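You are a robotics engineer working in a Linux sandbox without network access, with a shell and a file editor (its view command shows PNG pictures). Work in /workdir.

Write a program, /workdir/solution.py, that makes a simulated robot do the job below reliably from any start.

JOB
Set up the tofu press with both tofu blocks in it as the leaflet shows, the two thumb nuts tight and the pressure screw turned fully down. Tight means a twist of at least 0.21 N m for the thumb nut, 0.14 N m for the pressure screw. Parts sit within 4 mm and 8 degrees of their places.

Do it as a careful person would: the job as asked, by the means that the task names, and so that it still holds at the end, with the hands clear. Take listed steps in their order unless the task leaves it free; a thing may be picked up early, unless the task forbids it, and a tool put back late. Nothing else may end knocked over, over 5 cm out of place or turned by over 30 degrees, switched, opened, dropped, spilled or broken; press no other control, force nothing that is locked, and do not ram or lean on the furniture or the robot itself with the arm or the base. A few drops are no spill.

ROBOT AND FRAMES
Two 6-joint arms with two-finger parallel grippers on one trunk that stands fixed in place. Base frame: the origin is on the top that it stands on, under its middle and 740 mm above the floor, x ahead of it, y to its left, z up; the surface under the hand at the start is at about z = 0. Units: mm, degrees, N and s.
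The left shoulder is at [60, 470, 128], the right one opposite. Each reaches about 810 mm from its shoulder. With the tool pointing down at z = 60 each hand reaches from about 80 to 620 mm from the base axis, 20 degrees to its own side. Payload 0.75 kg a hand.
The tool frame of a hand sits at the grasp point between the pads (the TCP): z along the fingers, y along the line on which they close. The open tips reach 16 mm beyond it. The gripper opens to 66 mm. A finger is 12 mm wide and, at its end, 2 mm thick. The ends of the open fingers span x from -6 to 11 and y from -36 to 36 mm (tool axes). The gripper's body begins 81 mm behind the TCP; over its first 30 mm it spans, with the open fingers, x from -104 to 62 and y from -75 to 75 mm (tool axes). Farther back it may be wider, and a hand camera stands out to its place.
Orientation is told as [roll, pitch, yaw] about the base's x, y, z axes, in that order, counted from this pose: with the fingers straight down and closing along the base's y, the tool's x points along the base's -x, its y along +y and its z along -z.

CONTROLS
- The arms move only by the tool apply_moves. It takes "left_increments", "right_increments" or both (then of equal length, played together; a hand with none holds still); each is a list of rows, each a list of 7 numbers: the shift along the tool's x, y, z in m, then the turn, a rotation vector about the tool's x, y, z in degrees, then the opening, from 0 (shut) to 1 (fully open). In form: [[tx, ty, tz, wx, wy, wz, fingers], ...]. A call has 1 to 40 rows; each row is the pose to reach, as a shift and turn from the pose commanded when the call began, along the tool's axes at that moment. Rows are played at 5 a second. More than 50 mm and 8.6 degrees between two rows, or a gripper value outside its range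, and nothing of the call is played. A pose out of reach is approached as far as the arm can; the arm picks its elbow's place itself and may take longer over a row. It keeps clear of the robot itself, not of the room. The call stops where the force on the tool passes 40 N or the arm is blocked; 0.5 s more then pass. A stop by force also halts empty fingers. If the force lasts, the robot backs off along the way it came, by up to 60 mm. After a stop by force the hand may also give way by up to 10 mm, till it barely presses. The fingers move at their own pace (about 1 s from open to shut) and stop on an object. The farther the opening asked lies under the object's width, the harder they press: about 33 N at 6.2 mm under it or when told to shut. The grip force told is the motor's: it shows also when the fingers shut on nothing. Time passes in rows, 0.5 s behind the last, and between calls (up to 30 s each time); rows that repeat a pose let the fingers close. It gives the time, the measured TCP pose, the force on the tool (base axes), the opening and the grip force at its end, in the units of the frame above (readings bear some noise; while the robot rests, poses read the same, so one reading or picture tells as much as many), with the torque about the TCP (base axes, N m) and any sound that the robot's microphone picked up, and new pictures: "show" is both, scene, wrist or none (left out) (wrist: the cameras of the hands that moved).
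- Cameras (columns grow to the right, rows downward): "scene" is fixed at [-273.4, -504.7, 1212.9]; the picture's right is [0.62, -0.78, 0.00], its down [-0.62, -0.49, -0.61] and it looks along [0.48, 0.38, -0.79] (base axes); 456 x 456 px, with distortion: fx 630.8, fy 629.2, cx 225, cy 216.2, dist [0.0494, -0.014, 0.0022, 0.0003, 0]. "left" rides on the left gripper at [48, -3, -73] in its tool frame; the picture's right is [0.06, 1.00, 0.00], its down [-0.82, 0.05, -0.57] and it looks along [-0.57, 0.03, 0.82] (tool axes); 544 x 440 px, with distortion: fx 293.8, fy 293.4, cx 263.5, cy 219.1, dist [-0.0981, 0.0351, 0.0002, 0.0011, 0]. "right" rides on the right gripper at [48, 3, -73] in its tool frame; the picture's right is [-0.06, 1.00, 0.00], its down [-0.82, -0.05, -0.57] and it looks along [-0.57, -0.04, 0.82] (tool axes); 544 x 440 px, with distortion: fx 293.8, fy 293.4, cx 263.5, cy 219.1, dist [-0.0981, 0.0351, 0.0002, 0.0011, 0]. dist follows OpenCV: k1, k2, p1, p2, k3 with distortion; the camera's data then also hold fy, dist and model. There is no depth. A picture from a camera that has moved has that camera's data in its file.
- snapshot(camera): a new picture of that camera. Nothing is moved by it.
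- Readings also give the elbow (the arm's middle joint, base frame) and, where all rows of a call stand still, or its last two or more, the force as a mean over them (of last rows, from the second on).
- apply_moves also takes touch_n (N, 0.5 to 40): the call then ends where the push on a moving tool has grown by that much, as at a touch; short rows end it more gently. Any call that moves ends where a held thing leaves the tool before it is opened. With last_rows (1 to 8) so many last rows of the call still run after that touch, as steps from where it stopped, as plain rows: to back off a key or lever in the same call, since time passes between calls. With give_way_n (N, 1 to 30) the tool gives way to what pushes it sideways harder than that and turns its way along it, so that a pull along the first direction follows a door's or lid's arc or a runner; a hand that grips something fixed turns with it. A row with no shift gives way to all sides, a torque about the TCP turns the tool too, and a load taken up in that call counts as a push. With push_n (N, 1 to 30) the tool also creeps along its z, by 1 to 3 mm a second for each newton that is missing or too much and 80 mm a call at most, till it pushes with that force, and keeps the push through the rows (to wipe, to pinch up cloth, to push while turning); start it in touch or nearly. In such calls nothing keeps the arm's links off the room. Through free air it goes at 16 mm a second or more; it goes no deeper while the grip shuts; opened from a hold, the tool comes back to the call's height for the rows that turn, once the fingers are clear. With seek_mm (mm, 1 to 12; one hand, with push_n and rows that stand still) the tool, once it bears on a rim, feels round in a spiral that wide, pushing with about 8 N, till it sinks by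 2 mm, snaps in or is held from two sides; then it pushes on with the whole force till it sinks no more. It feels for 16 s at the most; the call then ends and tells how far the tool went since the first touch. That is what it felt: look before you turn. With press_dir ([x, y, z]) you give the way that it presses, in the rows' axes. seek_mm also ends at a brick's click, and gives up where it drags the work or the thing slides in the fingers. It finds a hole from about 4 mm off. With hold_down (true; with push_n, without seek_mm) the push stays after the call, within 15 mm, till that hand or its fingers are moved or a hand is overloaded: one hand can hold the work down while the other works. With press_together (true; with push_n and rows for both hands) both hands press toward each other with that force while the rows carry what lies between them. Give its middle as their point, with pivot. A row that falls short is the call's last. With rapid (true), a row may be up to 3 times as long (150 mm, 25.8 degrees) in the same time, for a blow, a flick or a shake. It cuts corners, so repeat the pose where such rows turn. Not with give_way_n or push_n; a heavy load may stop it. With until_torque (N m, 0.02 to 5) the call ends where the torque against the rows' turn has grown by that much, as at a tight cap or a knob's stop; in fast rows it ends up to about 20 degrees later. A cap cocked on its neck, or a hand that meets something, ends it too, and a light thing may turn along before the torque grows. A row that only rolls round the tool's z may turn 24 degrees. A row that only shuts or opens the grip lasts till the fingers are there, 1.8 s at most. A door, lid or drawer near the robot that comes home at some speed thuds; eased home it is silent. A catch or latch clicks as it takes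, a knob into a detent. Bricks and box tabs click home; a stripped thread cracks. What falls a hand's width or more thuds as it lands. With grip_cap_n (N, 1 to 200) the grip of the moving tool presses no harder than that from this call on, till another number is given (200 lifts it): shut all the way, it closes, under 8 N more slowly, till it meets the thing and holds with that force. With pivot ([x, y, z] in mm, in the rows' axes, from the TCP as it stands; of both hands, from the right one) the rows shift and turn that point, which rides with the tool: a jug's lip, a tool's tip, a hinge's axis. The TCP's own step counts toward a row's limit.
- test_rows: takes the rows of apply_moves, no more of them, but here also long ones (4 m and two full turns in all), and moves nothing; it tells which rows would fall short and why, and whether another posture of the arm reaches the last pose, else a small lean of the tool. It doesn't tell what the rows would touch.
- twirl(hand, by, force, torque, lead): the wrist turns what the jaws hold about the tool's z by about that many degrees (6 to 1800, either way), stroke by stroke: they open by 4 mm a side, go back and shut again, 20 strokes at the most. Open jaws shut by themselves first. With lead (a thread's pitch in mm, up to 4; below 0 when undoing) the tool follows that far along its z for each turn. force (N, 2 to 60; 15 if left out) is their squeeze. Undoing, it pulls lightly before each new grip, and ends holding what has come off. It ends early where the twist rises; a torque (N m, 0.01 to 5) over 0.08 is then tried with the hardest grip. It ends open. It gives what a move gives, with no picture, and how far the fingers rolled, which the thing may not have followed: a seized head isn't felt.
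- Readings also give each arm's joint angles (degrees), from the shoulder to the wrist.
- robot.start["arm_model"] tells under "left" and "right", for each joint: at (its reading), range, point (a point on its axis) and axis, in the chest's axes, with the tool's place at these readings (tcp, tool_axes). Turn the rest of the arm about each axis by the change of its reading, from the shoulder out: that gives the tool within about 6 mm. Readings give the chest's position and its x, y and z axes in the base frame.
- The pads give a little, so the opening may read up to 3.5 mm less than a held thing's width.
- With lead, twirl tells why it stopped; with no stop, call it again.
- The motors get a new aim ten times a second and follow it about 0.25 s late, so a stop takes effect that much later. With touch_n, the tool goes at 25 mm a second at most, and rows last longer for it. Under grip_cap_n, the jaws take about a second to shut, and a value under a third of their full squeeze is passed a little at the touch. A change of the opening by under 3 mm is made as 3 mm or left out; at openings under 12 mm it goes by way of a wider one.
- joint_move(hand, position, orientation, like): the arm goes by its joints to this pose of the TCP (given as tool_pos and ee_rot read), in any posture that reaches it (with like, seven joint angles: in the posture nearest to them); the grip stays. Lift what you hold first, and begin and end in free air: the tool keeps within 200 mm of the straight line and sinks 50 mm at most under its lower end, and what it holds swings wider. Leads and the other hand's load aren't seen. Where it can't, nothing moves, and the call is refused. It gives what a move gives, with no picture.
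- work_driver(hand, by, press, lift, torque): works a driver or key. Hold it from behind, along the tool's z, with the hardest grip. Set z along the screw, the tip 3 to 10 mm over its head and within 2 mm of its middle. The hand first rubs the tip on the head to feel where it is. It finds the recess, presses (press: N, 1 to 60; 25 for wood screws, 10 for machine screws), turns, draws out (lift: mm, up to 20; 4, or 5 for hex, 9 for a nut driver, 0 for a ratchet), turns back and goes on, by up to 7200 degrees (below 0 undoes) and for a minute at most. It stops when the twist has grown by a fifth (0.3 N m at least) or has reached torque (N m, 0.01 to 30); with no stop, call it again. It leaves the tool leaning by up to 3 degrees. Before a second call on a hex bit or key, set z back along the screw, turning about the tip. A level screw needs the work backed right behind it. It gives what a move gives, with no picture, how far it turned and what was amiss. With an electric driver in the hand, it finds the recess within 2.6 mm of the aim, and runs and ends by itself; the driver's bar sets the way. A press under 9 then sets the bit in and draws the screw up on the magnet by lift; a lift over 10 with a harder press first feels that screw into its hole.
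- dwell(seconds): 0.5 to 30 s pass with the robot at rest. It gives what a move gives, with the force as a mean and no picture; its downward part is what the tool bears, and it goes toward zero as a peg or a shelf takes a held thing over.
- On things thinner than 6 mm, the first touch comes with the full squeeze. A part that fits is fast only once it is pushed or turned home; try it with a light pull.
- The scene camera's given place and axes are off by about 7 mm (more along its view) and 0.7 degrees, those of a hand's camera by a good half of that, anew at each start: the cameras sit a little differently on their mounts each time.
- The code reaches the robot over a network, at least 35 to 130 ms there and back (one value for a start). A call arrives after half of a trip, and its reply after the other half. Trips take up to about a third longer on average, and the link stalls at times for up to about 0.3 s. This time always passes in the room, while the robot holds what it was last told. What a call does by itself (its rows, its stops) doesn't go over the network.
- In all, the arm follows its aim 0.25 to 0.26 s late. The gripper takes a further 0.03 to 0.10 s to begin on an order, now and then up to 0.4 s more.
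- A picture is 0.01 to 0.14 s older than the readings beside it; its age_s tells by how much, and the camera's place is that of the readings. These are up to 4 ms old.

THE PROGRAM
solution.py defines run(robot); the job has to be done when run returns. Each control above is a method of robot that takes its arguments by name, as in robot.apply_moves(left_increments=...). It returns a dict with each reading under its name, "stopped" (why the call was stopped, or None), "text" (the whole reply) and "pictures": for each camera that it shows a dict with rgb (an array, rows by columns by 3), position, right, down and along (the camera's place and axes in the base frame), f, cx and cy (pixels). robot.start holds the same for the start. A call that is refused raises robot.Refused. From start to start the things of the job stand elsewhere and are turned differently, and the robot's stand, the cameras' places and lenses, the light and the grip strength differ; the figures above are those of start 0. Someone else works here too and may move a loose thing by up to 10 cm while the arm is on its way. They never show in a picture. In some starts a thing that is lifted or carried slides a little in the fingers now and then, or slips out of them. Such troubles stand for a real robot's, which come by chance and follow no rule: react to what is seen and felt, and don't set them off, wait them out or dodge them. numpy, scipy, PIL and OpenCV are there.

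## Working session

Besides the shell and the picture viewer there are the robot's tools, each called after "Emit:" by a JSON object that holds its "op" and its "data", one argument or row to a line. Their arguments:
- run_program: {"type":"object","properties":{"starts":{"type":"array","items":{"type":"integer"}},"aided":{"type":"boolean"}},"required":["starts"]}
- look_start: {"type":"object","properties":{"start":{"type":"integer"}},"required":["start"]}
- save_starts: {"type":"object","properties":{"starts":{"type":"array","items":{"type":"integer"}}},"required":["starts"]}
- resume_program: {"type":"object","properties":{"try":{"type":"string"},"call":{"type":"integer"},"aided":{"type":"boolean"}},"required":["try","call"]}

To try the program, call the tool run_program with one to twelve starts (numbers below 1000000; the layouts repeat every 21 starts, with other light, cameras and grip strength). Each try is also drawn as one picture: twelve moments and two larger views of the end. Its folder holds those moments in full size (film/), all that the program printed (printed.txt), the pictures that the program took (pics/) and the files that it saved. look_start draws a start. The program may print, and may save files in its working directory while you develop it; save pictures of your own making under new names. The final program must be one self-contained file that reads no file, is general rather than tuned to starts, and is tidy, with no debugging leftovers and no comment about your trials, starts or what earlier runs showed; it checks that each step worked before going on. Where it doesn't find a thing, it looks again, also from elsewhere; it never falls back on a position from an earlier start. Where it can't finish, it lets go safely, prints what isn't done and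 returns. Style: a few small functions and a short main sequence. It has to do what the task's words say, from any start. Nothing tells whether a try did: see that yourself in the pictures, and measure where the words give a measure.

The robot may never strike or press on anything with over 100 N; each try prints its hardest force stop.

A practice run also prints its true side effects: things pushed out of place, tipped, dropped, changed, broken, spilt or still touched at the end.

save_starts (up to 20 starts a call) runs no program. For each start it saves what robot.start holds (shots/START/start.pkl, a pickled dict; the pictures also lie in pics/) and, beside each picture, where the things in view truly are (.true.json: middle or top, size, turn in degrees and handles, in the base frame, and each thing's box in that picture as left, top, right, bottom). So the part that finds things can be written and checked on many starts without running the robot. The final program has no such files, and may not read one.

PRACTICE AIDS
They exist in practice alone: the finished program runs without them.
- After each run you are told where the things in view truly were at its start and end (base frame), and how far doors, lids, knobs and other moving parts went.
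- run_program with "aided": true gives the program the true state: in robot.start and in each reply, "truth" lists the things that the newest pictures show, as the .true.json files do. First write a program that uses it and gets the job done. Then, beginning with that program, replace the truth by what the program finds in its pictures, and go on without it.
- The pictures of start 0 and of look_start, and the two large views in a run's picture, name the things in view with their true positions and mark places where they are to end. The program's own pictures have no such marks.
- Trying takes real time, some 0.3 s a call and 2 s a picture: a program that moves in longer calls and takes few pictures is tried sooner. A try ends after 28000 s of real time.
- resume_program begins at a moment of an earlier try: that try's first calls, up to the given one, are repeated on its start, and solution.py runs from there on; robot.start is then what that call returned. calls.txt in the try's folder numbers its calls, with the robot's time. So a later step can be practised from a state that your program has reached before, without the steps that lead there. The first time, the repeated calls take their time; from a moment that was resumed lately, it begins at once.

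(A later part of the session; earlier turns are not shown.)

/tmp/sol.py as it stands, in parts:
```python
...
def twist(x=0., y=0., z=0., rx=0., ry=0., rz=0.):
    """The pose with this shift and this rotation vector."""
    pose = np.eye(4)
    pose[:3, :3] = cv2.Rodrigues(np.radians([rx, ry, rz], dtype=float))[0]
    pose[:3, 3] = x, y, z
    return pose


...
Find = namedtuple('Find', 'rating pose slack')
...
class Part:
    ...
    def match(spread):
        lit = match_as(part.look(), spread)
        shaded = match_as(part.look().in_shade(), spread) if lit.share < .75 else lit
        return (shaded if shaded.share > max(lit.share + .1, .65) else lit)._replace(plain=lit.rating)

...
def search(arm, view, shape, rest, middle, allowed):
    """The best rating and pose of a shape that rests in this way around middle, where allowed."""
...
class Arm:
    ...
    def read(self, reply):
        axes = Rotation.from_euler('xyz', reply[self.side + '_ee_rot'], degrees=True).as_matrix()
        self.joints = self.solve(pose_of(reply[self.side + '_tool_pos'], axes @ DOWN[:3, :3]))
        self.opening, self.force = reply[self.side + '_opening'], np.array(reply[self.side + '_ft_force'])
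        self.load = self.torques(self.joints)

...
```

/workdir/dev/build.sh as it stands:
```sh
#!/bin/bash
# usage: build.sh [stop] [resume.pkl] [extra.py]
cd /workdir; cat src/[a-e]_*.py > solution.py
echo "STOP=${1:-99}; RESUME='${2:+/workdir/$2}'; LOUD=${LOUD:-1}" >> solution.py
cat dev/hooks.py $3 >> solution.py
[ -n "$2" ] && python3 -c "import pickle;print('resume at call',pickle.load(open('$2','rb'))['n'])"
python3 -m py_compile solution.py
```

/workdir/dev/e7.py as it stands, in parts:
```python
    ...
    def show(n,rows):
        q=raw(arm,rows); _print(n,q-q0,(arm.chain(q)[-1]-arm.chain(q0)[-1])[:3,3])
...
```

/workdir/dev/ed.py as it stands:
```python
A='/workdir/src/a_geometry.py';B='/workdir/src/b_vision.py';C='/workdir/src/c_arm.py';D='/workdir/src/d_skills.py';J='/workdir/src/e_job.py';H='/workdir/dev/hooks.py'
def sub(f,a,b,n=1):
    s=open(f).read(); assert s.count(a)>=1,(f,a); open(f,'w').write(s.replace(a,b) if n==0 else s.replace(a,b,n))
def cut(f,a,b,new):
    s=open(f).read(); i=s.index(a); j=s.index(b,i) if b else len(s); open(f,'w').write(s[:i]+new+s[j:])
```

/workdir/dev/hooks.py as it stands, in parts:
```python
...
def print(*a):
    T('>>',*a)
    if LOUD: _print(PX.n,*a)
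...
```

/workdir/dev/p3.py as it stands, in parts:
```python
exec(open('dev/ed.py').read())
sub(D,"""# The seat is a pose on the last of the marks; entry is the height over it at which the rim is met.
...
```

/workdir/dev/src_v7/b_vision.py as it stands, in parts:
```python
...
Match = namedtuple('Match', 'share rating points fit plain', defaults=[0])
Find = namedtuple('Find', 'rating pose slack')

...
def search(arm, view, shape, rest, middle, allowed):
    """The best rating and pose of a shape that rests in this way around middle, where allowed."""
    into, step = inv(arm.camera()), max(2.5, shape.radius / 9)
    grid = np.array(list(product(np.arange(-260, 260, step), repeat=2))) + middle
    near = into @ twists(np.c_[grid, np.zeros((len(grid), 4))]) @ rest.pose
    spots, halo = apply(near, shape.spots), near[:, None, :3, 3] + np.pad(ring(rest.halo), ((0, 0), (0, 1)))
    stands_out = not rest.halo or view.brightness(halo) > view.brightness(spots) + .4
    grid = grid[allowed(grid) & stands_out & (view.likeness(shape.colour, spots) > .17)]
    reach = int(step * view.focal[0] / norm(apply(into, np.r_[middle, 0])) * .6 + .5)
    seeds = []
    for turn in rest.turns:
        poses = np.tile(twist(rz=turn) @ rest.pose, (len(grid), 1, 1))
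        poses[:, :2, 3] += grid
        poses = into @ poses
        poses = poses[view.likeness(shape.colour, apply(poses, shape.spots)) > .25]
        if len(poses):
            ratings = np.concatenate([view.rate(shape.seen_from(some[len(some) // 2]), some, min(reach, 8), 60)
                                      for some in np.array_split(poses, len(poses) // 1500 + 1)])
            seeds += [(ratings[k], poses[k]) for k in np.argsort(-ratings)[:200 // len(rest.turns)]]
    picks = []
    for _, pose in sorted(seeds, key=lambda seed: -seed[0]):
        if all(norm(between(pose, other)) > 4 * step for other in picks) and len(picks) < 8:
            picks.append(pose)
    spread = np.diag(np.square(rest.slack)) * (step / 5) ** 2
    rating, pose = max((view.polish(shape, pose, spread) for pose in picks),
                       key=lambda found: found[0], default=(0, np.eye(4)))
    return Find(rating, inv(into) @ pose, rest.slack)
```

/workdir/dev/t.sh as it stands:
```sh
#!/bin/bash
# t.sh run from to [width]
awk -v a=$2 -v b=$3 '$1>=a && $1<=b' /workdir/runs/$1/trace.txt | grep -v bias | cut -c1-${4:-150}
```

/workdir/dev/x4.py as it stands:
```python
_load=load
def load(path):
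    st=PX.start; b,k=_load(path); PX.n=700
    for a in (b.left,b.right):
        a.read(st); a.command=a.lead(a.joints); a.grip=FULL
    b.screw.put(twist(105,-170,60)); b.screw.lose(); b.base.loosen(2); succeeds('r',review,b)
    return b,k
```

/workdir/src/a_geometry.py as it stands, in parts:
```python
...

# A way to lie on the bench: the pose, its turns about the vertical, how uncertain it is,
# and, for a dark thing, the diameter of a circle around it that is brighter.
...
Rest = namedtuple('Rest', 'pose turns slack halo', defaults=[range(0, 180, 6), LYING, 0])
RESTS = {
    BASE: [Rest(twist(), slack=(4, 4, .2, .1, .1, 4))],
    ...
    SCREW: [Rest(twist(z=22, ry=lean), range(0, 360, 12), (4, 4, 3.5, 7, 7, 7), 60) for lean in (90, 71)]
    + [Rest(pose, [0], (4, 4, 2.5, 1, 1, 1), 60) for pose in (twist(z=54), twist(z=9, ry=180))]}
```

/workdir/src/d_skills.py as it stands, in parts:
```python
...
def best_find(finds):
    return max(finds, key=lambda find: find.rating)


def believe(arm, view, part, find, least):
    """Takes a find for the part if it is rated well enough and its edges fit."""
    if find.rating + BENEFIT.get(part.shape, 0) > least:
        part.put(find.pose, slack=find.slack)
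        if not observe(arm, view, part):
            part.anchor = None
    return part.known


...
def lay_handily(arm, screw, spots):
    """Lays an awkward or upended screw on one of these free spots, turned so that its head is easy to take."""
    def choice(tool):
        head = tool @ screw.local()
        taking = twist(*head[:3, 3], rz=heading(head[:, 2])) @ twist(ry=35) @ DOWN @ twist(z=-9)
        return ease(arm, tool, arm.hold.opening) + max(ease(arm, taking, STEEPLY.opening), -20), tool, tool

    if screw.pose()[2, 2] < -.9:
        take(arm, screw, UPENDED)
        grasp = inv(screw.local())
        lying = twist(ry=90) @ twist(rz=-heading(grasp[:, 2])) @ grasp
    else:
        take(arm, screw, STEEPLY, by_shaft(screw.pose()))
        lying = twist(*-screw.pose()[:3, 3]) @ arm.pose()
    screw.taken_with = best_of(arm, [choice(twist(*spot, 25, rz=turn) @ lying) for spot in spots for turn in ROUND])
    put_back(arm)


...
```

```bash
cd /workdir && cat > /tmp/e8.py <<'EOF'
exec(open('dev/ed.py').read())
cut(A,'# A way to lie on the bench','RESTS = {','''# A way to lie on the bench: the pose, its turns about the vertical, how uncertain it is, for a dark
# thing the diameter of a circle around it that is brighter, and a credit for edges that can't show.
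LYING = (4, 4, 1.5, .3, .3, 5)
Rest = namedtuple('Rest', 'pose turns slack halo credit', defaults=[range(0, 180, 6), LYING, 0, 0])
''')
sub(A,'''    + [Rest(pose, [0], (4, 4, 2.5, 1, 1, 1), 60) for pose in (twist(z=54), twist(z=9, ry=180))]}''','''    + [Rest(twist(z=54), [0], (4, 4, 2.5, 1, 1, 1), 60),
       Rest(twist(z=9, ry=180), [0], (4, 4, 2.5, 1, 1, 1), 60, .07)]}''')
sub(B,"Find = namedtuple('Find', 'rating pose slack')","Find = namedtuple('Find', 'rating pose rest')")
sub(B,"Find(rating, inv(into) @ pose, rest.slack)","Find(rating, inv(into) @ pose, rest)")
sub(D,"key=lambda find: find.rating)","key=lambda find: find.rating + find.rest.credit)")
sub(D,"slack=find.slack)","slack=find.rest.slack)")
EOF
python3 /tmp/e8.py; grep -n "find.slack\|\.slack)" src/*.py | cut -c1-140;  LOUD=1 dev/build.sh 99 runs/057_start202/ck11.pkl dev/x4.py; dev/t.sh 059_start202 796 850 150 | grep -v "obs [bcnwtdm]\|bias\|obs screw holder\|obs pressing\|apply l" | cut -c1-130 | head -48
```

```text
src/b_vision.py:227:        self.belief.spread[self.index, self.index] += (share * self.slack) ** 2
src/b_vision.py:306:    spread = np.diag(np.square(rest.slack)) * (step / 5) ** 2
src/d_skills.py:76:        part.put(find.pose, slack=find.rest.slack)
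src/d_skills.py:244:    part.put(twist(x, 0, z, ry=pitch) @ inv(grasp), (.4, .2, .3, *[hold.wobble] * 3), arm, hold.slack)
resume at call 718
796 test every row is in reach
797 apply r [ 157.4 -190.1   93.4] F [0.1 0.8 1.5] M 0.07 op 65.4 0.1 
798    obs pressure screw 0.8674450520225869 r0.87 s0.79/82 r0.87 s0.83/82 shift [-0.3  0.6  2.8  0.4  0.3 -0. ] at [ 115.1 -171.4
799 apply r [ 133.5 -180.4   66.4] F [0.9 0.1 2.2] M 0.04 op 30.4 0.1 
800    obs pressure screw 0.8648660245341013 r0.86 s0.89/80 r0.87 s0.88/80 shift [ 0.   0.1  0.1  0.1  0.1 -0. ] at [ 115.1 -171.4
801 apply r [ 130.9 -179.3   62.7] F [1.  0.8 2.4] M 0.05 op 24.5 0.1 
802 apply r [ 127.7 -178.5   59.5] F [-0.4 -0.4  2.6] M 0.07 op 24.5 0.0 
803 apply r [ 125.4 -178.    56.9] F [1.  0.1 2.6] M 0.12 op 24.5 0.1 
804 apply r [ 120.9 -178.4   53.6] F [ 0.8 -0.1  2.6] M 0.04 op 24.5 0.0 
805 apply r [ 119.1 -176.6   50.6] F [ 0.9 -0.2  2.2] M 0.06 op 24.5 0.1 
806 apply r [ 115.2 -176.    47.2] F [1.8 0.2 1.8] M 0.0 op 24.5 0.0 
806    glide True [ 0.2 -0.1  0.2] [-0.1  0.3 -0.1]
807 apply r [ 114.8 -175.9   46.8] F [ 0.5 -1.7  1.8] M -0.03 op 9.9 32.7 {'grip_cap_n': 200}
808 apply r [ 114.7 -175.9   46.7] F [ 0.7 -0.5  2.8] M -0.02 op 9.9 32.3 
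809 apply r [ 115.7 -175.6   87.3] F [ 1.  -1.4 -3.5] M -0.05 op 9.9 33.2 
810    obs pressure screw 0.8725265400388038 r0.87 s0.83/66 r0.89 s0.89/68 shift [ 0.2  0.1 -0.3  0.   0.1 -0. ] at [ 115.4 -171.4
811 test right hand would fall short: row 3 (row 3: the arm would meet the robot's body; short by 16.0 mm and 0.0 degrees; no clea
812 test right hand would fall short: row 4, 5 (row 4: joint 6 at its end (1 is at the shoulder); short by 16.0 mm and 102.0 degre
813 test right hand would fall short: row 3, 4, 5 (row 3: joint 6 at its end (1 is at the shoulder); short by 25.0 mm and 134.0 de
814 test every row is in reach
815 apply r [ 178.  -310.5   65. ] F [-1.1  0.3  2.3] M -0.03 op 9.9 33.2 
816 apply r [ 179.5 -308.8   58.8] F [-0.7  0.2  1.7] M -0.07 op 9.9 33.2 
817 apply r [ 179.5 -311.    53.7] F [-0.5  0.7  1.8] M -0.06 op 9.9 32.9 
818 apply r [ 180.  -310.1   49.6] F [0.1 0.1 1.9] M -0.04 op 9.9 33.2 
819 apply r [ 179.6 -309.8   45.9] F [-4.1  2.1  9.1] M -0.39 op 9.9 33.2 
820 apply r [ 179.2 -309.5   43.5] F [-7.4  2.2 20.5] M -0.84 op 9.9 33.3 
820    glide False [ 0.3 -0.2 -9.3] [ 0.3 -1.   0.7]
821 apply r [ 179.1 -309.4   43.3] F [-8.6  2.9 19.4] M -0.84 op 19.8 0.1 
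822 apply r [ 179.1 -309.4   43.3] F [-8.4  3.8 18.6] M -0.82 op 19.8 0.1 
823 apply r [ 180.2 -309.9   96. ] F [-0.7 -1.3 -2.6] M -0.01 op 19.8 0.0 
824 apply r [ 188.  -363.8  263.1] F [-0.7  1.6 -1.8] M 0.06 op 66.0 0.0 
825    search SCREW 0.89 [ 214.9 -324.6   19.6]
825    search SCREW 0.89 [ 215.1 -324.7   20.8]
825    search SCREW 0.64 [ 206.8 -331.4   52.9]
825    search SCREW 0.52 [ 217.3 -324.8    8.5]
826 apply r [ 199.9 -340.2  118.8] F [ 0.  -0.1  1.7] M -0.08 op 66.0 0.1 
827    search SCREW 0.8 [ 215.1 -322.8   20.2]
827    search SCREW 0.84 [ 215.2 -323.3   22.7]
827    search SCREW 0.47 [ 198.5 -332.5   53.7]
827    search SCREW 0.48 [ 213.6 -327.     8.8]
827    obs pressure screw 0.8601947319085747 r0.86 s0.86/86 r0.86 s0.93/86 shift [-2.6 -1.6  0.5  2.6 -1.3  0.4] at [ 214.6 -325.1
828 test every row is in reach
829 apply r [ 255.1 -335.2   80.2] F [0.4 1.1 1. ] M 0.0 op 66.0 0.2 
830    obs pressure screw 0.9230098024090614 r0.92 s0.79/69 r0.92 s0.86/70 shift [-1.1 -0.4  0.2 -0.   0.9  3.3] at [ 214.3 -325.5
831 apply r [ 233.2 -332.7   53.1] F [0.3 0.2 1.9] M 0.03 op 58.0 0.1 
832    obs pressure screw 0.9071467964972671 r0.91 s0.85/71 r0.91 s0.90/71 shift [ 0.1 -0.  -0.1  0.   0.2  0.2] at [ 214.2 -325.5
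833 apply r [ 231.5 -332.1   49.3] F [-0.1 -0.3  2.5] M -0.05 op 52.1 0.0 
834 apply r [ 228.6 -331.8   45.9] F [ 0.  -1.3  2.2] M 0.05 op 52.1 0.1 
```

Emit:
{"op": "resume_program", "data": {
  "try": "056_start202",
  "call": 700,
  "aided": true
}}

```text
start 202: the program ran to its end; ended at 1274 s after 186 calls; force stops 0; side effects: none; picture: runs/060_start202/film.png
truly, at the start (base frame, mm): tofu press base middle [251.0, -7.0, 71.0], turned 46.0 degrees; drip pan middle [200.0, 284.0, 14.0], turned -91.0 degrees; tofu mold middle [303.0, 283.0, 35.0], turned -91.0 degrees; tofu block middle [398.0, 326.0, 24.0], turned -91.0 degrees; tofu block middle [408.0, 247.0, 24.0], turned 50.0 degrees; pressing plate middle [213.0, -300.0, 19.0], turned -90.0 degrees; cross bar middle [283.0, -300.0, 12.0], turned -90.0 degrees; nylon washer middle [381.0, -230.0, 15.0], turned -90.0 degrees; nylon washer middle [381.0, -290.0, 15.0], turned -90.0 degrees; thumb nut middle [430.0, -211.0, 12.0], turned 94.0 degrees; thumb nut middle [433.0, -383.0, 12.0], turned 66.0 degrees; pressure screw middle [113.0, -168.0, 20.0], turned 159.0 degrees; beige prep tray middle [316.0, -300.0, 15.0], turned -90.0 degrees; blue prep tray middle [295.0, 273.0, 6.0], turned -91.0 degrees; tofu press leaflet middle [586.0, 0.0, 133.0], turned -90.0 degrees
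truly, at the end (base frame, mm): tofu press base middle [230.0, -29.0, 71.0], turned -4.0 degrees; drip pan middle [229.0, -29.0, 32.0], turned -5.0 degrees; tofu mold middle [230.0, -28.0, 57.0], turned -4.0 degrees; tofu block middle [204.0, -26.0, 54.0], turned -4.0 degrees; tofu block middle [257.0, -30.0, 54.0], turned -4.0 degrees; pressing plate middle [230.0, -28.0, 89.0], turned -4.0 degrees; cross bar middle [231.0, -29.0, 120.0], turned 176.0 degrees; thumb nut middle [321.0, -36.0, 140.0], turned 106.0 degrees; thumb nut middle [138.0, -22.0, 140.0], turned 149.0 degrees; pressure screw middle [231.0, -29.0, 133.0], turned 52.0 degrees; napkin middle [272.0, 514.0, 17.0], its own corners [[213.0, 577.0, 1.0], [194.0, 437.0, 1.0], [351.0, 448.0, 1.0], [334.0, 594.0, 1.0]], 25% lying open; beige prep tray middle [316.0, -300.0, 15.0], turned -90.0 degrees; blue prep tray middle [295.0, 273.0, 6.0], turned -91.0 degrees; bamboo peg middle [197.0, 775.0, 52.0], turned -90.0 degrees; bamboo peg middle [153.0, 775.0, 52.0], turned -90.0 degrees; chopstick cup middle [286.0, 798.0, 50.0], turned -90.0 degrees
703 == step 11 pressure screw
882 The pressure screw is down and has borne 0.57 N m.
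882 == end
last step 11 pressure screw calls 886
```

```bash
cd /workdir && dev/t.sh 060_start202 704 740 130 | grep  "apply r\|glide" | cut -c1-130 | tail -14; cat > /tmp/e9.py <<'EOF'
exec(open('dev/ed.py').read())
sub(D,"lying = twist(ry=90) @ twist(rz=-heading","lying = twist(ry=102) @ twist(rz=-heading")
EOF
python3 /tmp/e9.py; LOUD=1 dev/build.sh 99 runs/057_start202/ck11.pkl dev/x4.py
```

```text
720 apply r [ 118.5 -167.2   46.6] F [-1.3 -1.2  2.5] M -0.03 op 10.2 33.2 
721 apply r [ 119.2 -166.8   87.4] F [ 1.4 -0.2 -3.1] M -0.06 op 10.2 32.7 
727 apply r [ 178.7 -310.6   64.8] F [-0.3  0.6  2.8] M -0.01 op 10.2 33.1 
728 apply r [ 179.8 -310.9   59.9] F [-0.6  1.8  0.7] M -0.1 op 10.2 33.2 
729 apply r [ 179.7 -311.    54.8] F [0.2 0.7 1.5] M -0.05 op 10.2 33.1 
730 apply r [ 179.2 -310.9   49.6] F [0.6 0.  1.7] M -0.07 op 10.2 33.2 
731 apply r [ 178.9 -309.6   44.9] F [-2.5  0.   8.7] M -0.27 op 10.2 32.9 
732 apply r [ 178.4 -309.3   42.8] F [-7.2  1.8 18.1] M -0.55 op 10.2 32.9 
732    glide False [ 0.7 -1.  -8.2] [ 0.3 -0.   0.7]
733 apply r [ 178.7 -309.4   43. ] F [-4.9  0.1 18.6] M -0.48 op 19.2 0.1 
734 apply r [ 178.7 -309.3   43. ] F [-5.5  0.9 18.4] M -0.46 op 19.2 0.2 
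735 apply r [ 180.6 -310.3   96.4] F [-0.7 -0.7 -3.5] M 0.03 op 19.2 0.1 
736 apply r [ 185.3 -363.5  262.9] F [-2.   0.4 -1.4] M 0.0 op 65.4 0.0 
738 apply r [ 202.9 -348.7  117.9] F [0.2 0.8 1.4] M 0.06 op 65.4 0.1 
resume at call 718
```

Emit:
{"op": "resume_program", "data": {
  "try": "056_start202",
  "call": 700,
  "aided": true
}}

```text
start 202: the program ran to its end; ended at 1301 s after 204 calls; force stops 0; side effects: none; picture: runs/061_start202/film.png
truly, at the start (base frame, mm): tofu press base middle [251.0, -7.0, 71.0], turned 46.0 degrees; drip pan middle [200.0, 284.0, 14.0], turned -91.0 degrees; tofu mold middle [303.0, 283.0, 35.0], turned -91.0 degrees; tofu block middle [398.0, 326.0, 24.0], turned -91.0 degrees; tofu block middle [408.0, 247.0, 24.0], turned 50.0 degrees; pressing plate middle [213.0, -300.0, 19.0], turned -90.0 degrees; cross bar middle [283.0, -300.0, 12.0], turned -90.0 degrees; nylon washer middle [381.0, -230.0, 15.0], turned -90.0 degrees; nylon washer middle [381.0, -290.0, 15.0], turned -90.0 degrees; thumb nut middle [430.0, -211.0, 12.0], turned 94.0 degrees; thumb nut middle [433.0, -383.0, 12.0], turned 66.0 degrees; pressure screw middle [113.0, -168.0, 20.0], turned 159.0 degrees; beige prep tray middle [316.0, -300.0, 15.0], turned -90.0 degrees; blue prep tray middle [295.0, 273.0, 6.0], turned -91.0 degrees; tofu press leaflet middle [586.0, 0.0, 133.0], turned -90.0 degrees
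truly, at the end (base frame, mm): tofu press base middle [230.0, -29.0, 71.0], turned -4.0 degrees; drip pan middle [229.0, -29.0, 32.0], turned -5.0 degrees; tofu mold middle [230.0, -28.0, 57.0], turned -4.0 degrees; tofu block middle [204.0, -26.0, 54.0], turned -4.0 degrees; tofu block middle [257.0, -30.0, 54.0], turned -4.0 degrees; pressing plate middle [230.0, -28.0, 89.0], turned -4.0 degrees; cross bar middle [231.0, -29.0, 120.0], turned 176.0 degrees; thumb nut middle [321.0, -36.0, 140.0], turned 106.0 degrees; thumb nut middle [138.0, -22.0, 140.0], turned 149.0 degrees; pressure screw middle [231.0, -29.0, 133.0], turned 91.0 degrees; napkin middle [272.0, 514.0, 17.0], its own corners [[213.0, 577.0, 1.0], [194.0, 437.0, 1.0], [351.0, 448.0, 1.0], [334.0, 594.0, 1.0]], 25% lying open; beige prep tray middle [316.0, -300.0, 15.0], turned -90.0 degrees; blue prep tray middle [295.0, 273.0, 6.0], turned -91.0 degrees; bamboo peg middle [197.0, 775.0, 52.0], turned -90.0 degrees; bamboo peg middle [153.0, 775.0, 52.0], turned -90.0 degrees; chopstick cup middle [286.0, 798.0, 50.0], turned -90.0 degrees
703 == step 11 pressure screw
900 The pressure screw is down and has borne 0.49 N m.
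900 == end
last step 11 pressure screw calls 904
```

```bash
cd /workdir && dev/t.sh 061_start202 704 740 130 | grep  "apply r\|glide\|search" | cut -c1-130 | tail -22
```

```text
721 apply r [ 118.3 -166.1   87.9] F [ 0.8  0.7 -2.9] M -0.06 op 10.2 33.0 
726 apply r [ 182.9 -312.9   73. ] F [-0.7  0.1  2.6] M -0.02 op 10.2 32.8 
727 apply r [ 183.8 -314.5   67.7] F [-0.7  1.2  2.8] M -0.03 op 10.2 33.1 
728 apply r [ 184.3 -315.1   63. ] F [0.6 1.1 1.8] M -0.02 op 10.2 33.0 
729 apply r [ 184.  -314.5   56.8] F [0.8 1.4 1.3] M -0.05 op 10.2 32.8 
730 apply r [ 183.8 -313.8   52.7] F [1.  0.6 2.4] M -0.01 op 10.2 33.0 
731 apply r [ 183.4 -312.9   47.3] F [ 0.4 -0.4  1.6] M -0.02 op 10.2 33.0 
732 apply r [ 183.2 -313.3   42.7] F [-0.8  1.   3.3] M -0.05 op 10.2 33.7 
732    glide True [ 0.2 -0.2 -0.3] [ 0.6 -0.2  0.1]
733 apply r [ 183.3 -313.6   42.4] F [-0.5  1.   0.9] M -0.07 op 19.2 0.1 
734 apply r [ 183.2 -313.7   42.4] F [1.5 0.8 0.1] M 0.01 op 19.2 0.0 
735 apply r [ 184.  -316.    95.9] F [-0.5  0.4 -3.3] M 0.01 op 19.2 0.0 
736 apply r [ 187.  -364.9  263.2] F [-0.2  1.  -1.7] M 0.02 op 65.4 0.0 
737    search SCREW 0.88 [ 213.  -332.3   22. ]
737    search SCREW 0.87 [ 213.3 -332.9   21.4]
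737    search SCREW 0.61 [ 206.2 -338.6   53.6]
737    search SCREW 0.52 [ 216.8 -331.8    8.5]
738 apply r [ 201.9 -347.2  120. ] F [ 1.4 -0.1  2.6] M 0.05 op 65.4 0.2 
739    search SCREW 0.85 [ 212.5 -332.4   23. ]
739    search SCREW 0.85 [ 213.1 -333.1   24.8]
739    search SCREW 0.52 [ 197.1 -339.6   52.7]
739    search SCREW 0.51 [ 208.5 -329.5    8.9]
```

```bash
cd /workdir && python3 - <<'EOF'
import glob,re,collections
rows=[];n=0
for f in sorted(glob.glob('runs/0[3-6]*_start*/trace.txt')):
    L=open(f).read().split('\n'); step=''; n+= any('== step 0' in l for l in L)
    for i,l in enumerate(L):
        if '== step' in l: step=l.split('step')[1].strip()
        if 'left the tool' in l and ' apply ' in l:
            m=re.match(r'(\d+) apply (.) \[([^\]]*)\]',l); p=[round(float(x)) for x in m.group(3).split()]
            row=re.search(r'row (\d+)',l).group(1)
            nf=0
            for k in L[i+2:]:
                if '== step' in k or '== end' in k: break
                nf+= '>> ' in k and not re.search('>> (==|lowered|off|regrip|strain|The)',k)
            rows.append((step,f[5:-10],p,row,nf))
print(n,'runs')
for r in sorted(rows,key=lambda r:int(r[0].split()[0])): print(*r)
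EOF
```

```text
100 runs
2 mold 038_start2 [282, 227, 116] 9 0
2 mold 048_start116 [297, 193, 119] 10 0
3 first tofu block 038_start0 [469, 292, 47] 2 0
3 first tofu block 038_start2 [420, 397, 48] 2 0
3 first tofu block 039_start3 [469, 351, 46] 2 0
3 first tofu block 043_start10 [342, 171, 144] 15 0
3 first tofu block 045_start94 [441, 321, 115] 6 0
3 first tofu block 051_start127 [458, 341, 88] 5 0
3 first tofu block 051_start130 [419, 355, 93] 1 0
3 first tofu block 052_start138 [398, 310, 88] 6 0
3 first tofu block 052_start149 [218, -13, 156] 2 6
4 second tofu block 038_start0 [460, 369, 47] 2 0
4 second tofu block 038_start2 [448, 282, 47] 2 0
4 second tofu block 039_start0 [461, 369, 47] 2 4
4 second tofu block 039_start0 [457, 357, 171] 8 3
4 second tofu block 039_start0 [464, 368, 63] 2 2
4 second tofu block 039_start0 [464, 370, 46] 2 2
4 second tofu block 039_start3 [439, 212, 47] 2 2
4 second tofu block 039_start3 [439, 212, 48] 2 1
4 second tofu block 039_start3 [436, 210, 44] 2 0
4 second tofu block 039_start3 [437, 211, 43] 2 0
4 second tofu block 043_start2 [329, 90, 155] 16 0
4 second tofu block 043_start6 [458, 366, 86] 6 4
4 second tofu block 046_start101 [445, 231, 91] 6 0
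4 second tofu block 048_start114 [313, 113, 148] 14 0
4 second tofu block 051_start137 [479, 351, 87] 5 0
4 second tofu block 052_start153 [457, 365, 91] 6 0
4 second tofu block 057_start202 [411, 251, 89] 5 0
5 pressing plate 045_start42 [267, -240, 110] 5 0
6 cross bar 054_start199 [325, -299, 68] 5 0
9 first nut 043_start2 [338, -23, 151] 1 0
9 first nut 043_start2 [329, 5, 155] 2 0
9 first nut 043_start7 [337, -3, 174] 6 4
9 first nut 045_start14 [376, -299, 68] 5 0
9 first nut 048_start114 [479, -259, 63] 6 0
9 first nut 051_start133 [431, -233, 151] 15 0
9 first nut 052_start150 [498, -214, 64] 6 0
9 first nut 054_start176 [476, -239, 65] 5 0
10 second nut 043_start13 [130, -20, 154] 1 3
10 second nut 043_start13 [155, 0, 156] 1 2
10 second nut 043_start13 [153, -4, 155] 1 1
10 second nut 043_start13 [149, -8, 155] 1 0
10 second nut 043_start4 [129, -15, 150] 1 0
10 second nut 043_start8 [149, -19, 152] 1 0
10 second nut 051_start127 [274, -238, 68] 5 0
10 second nut 052_start150 [137, -7, 147] 25 0
10 second nut 054_start199 [472, -285, 110] 5 0
```

```bash
cd /workdir && cp -r src dev/src_v8 && LOUD=0 dev/build.sh
```

```text
(no output)
```

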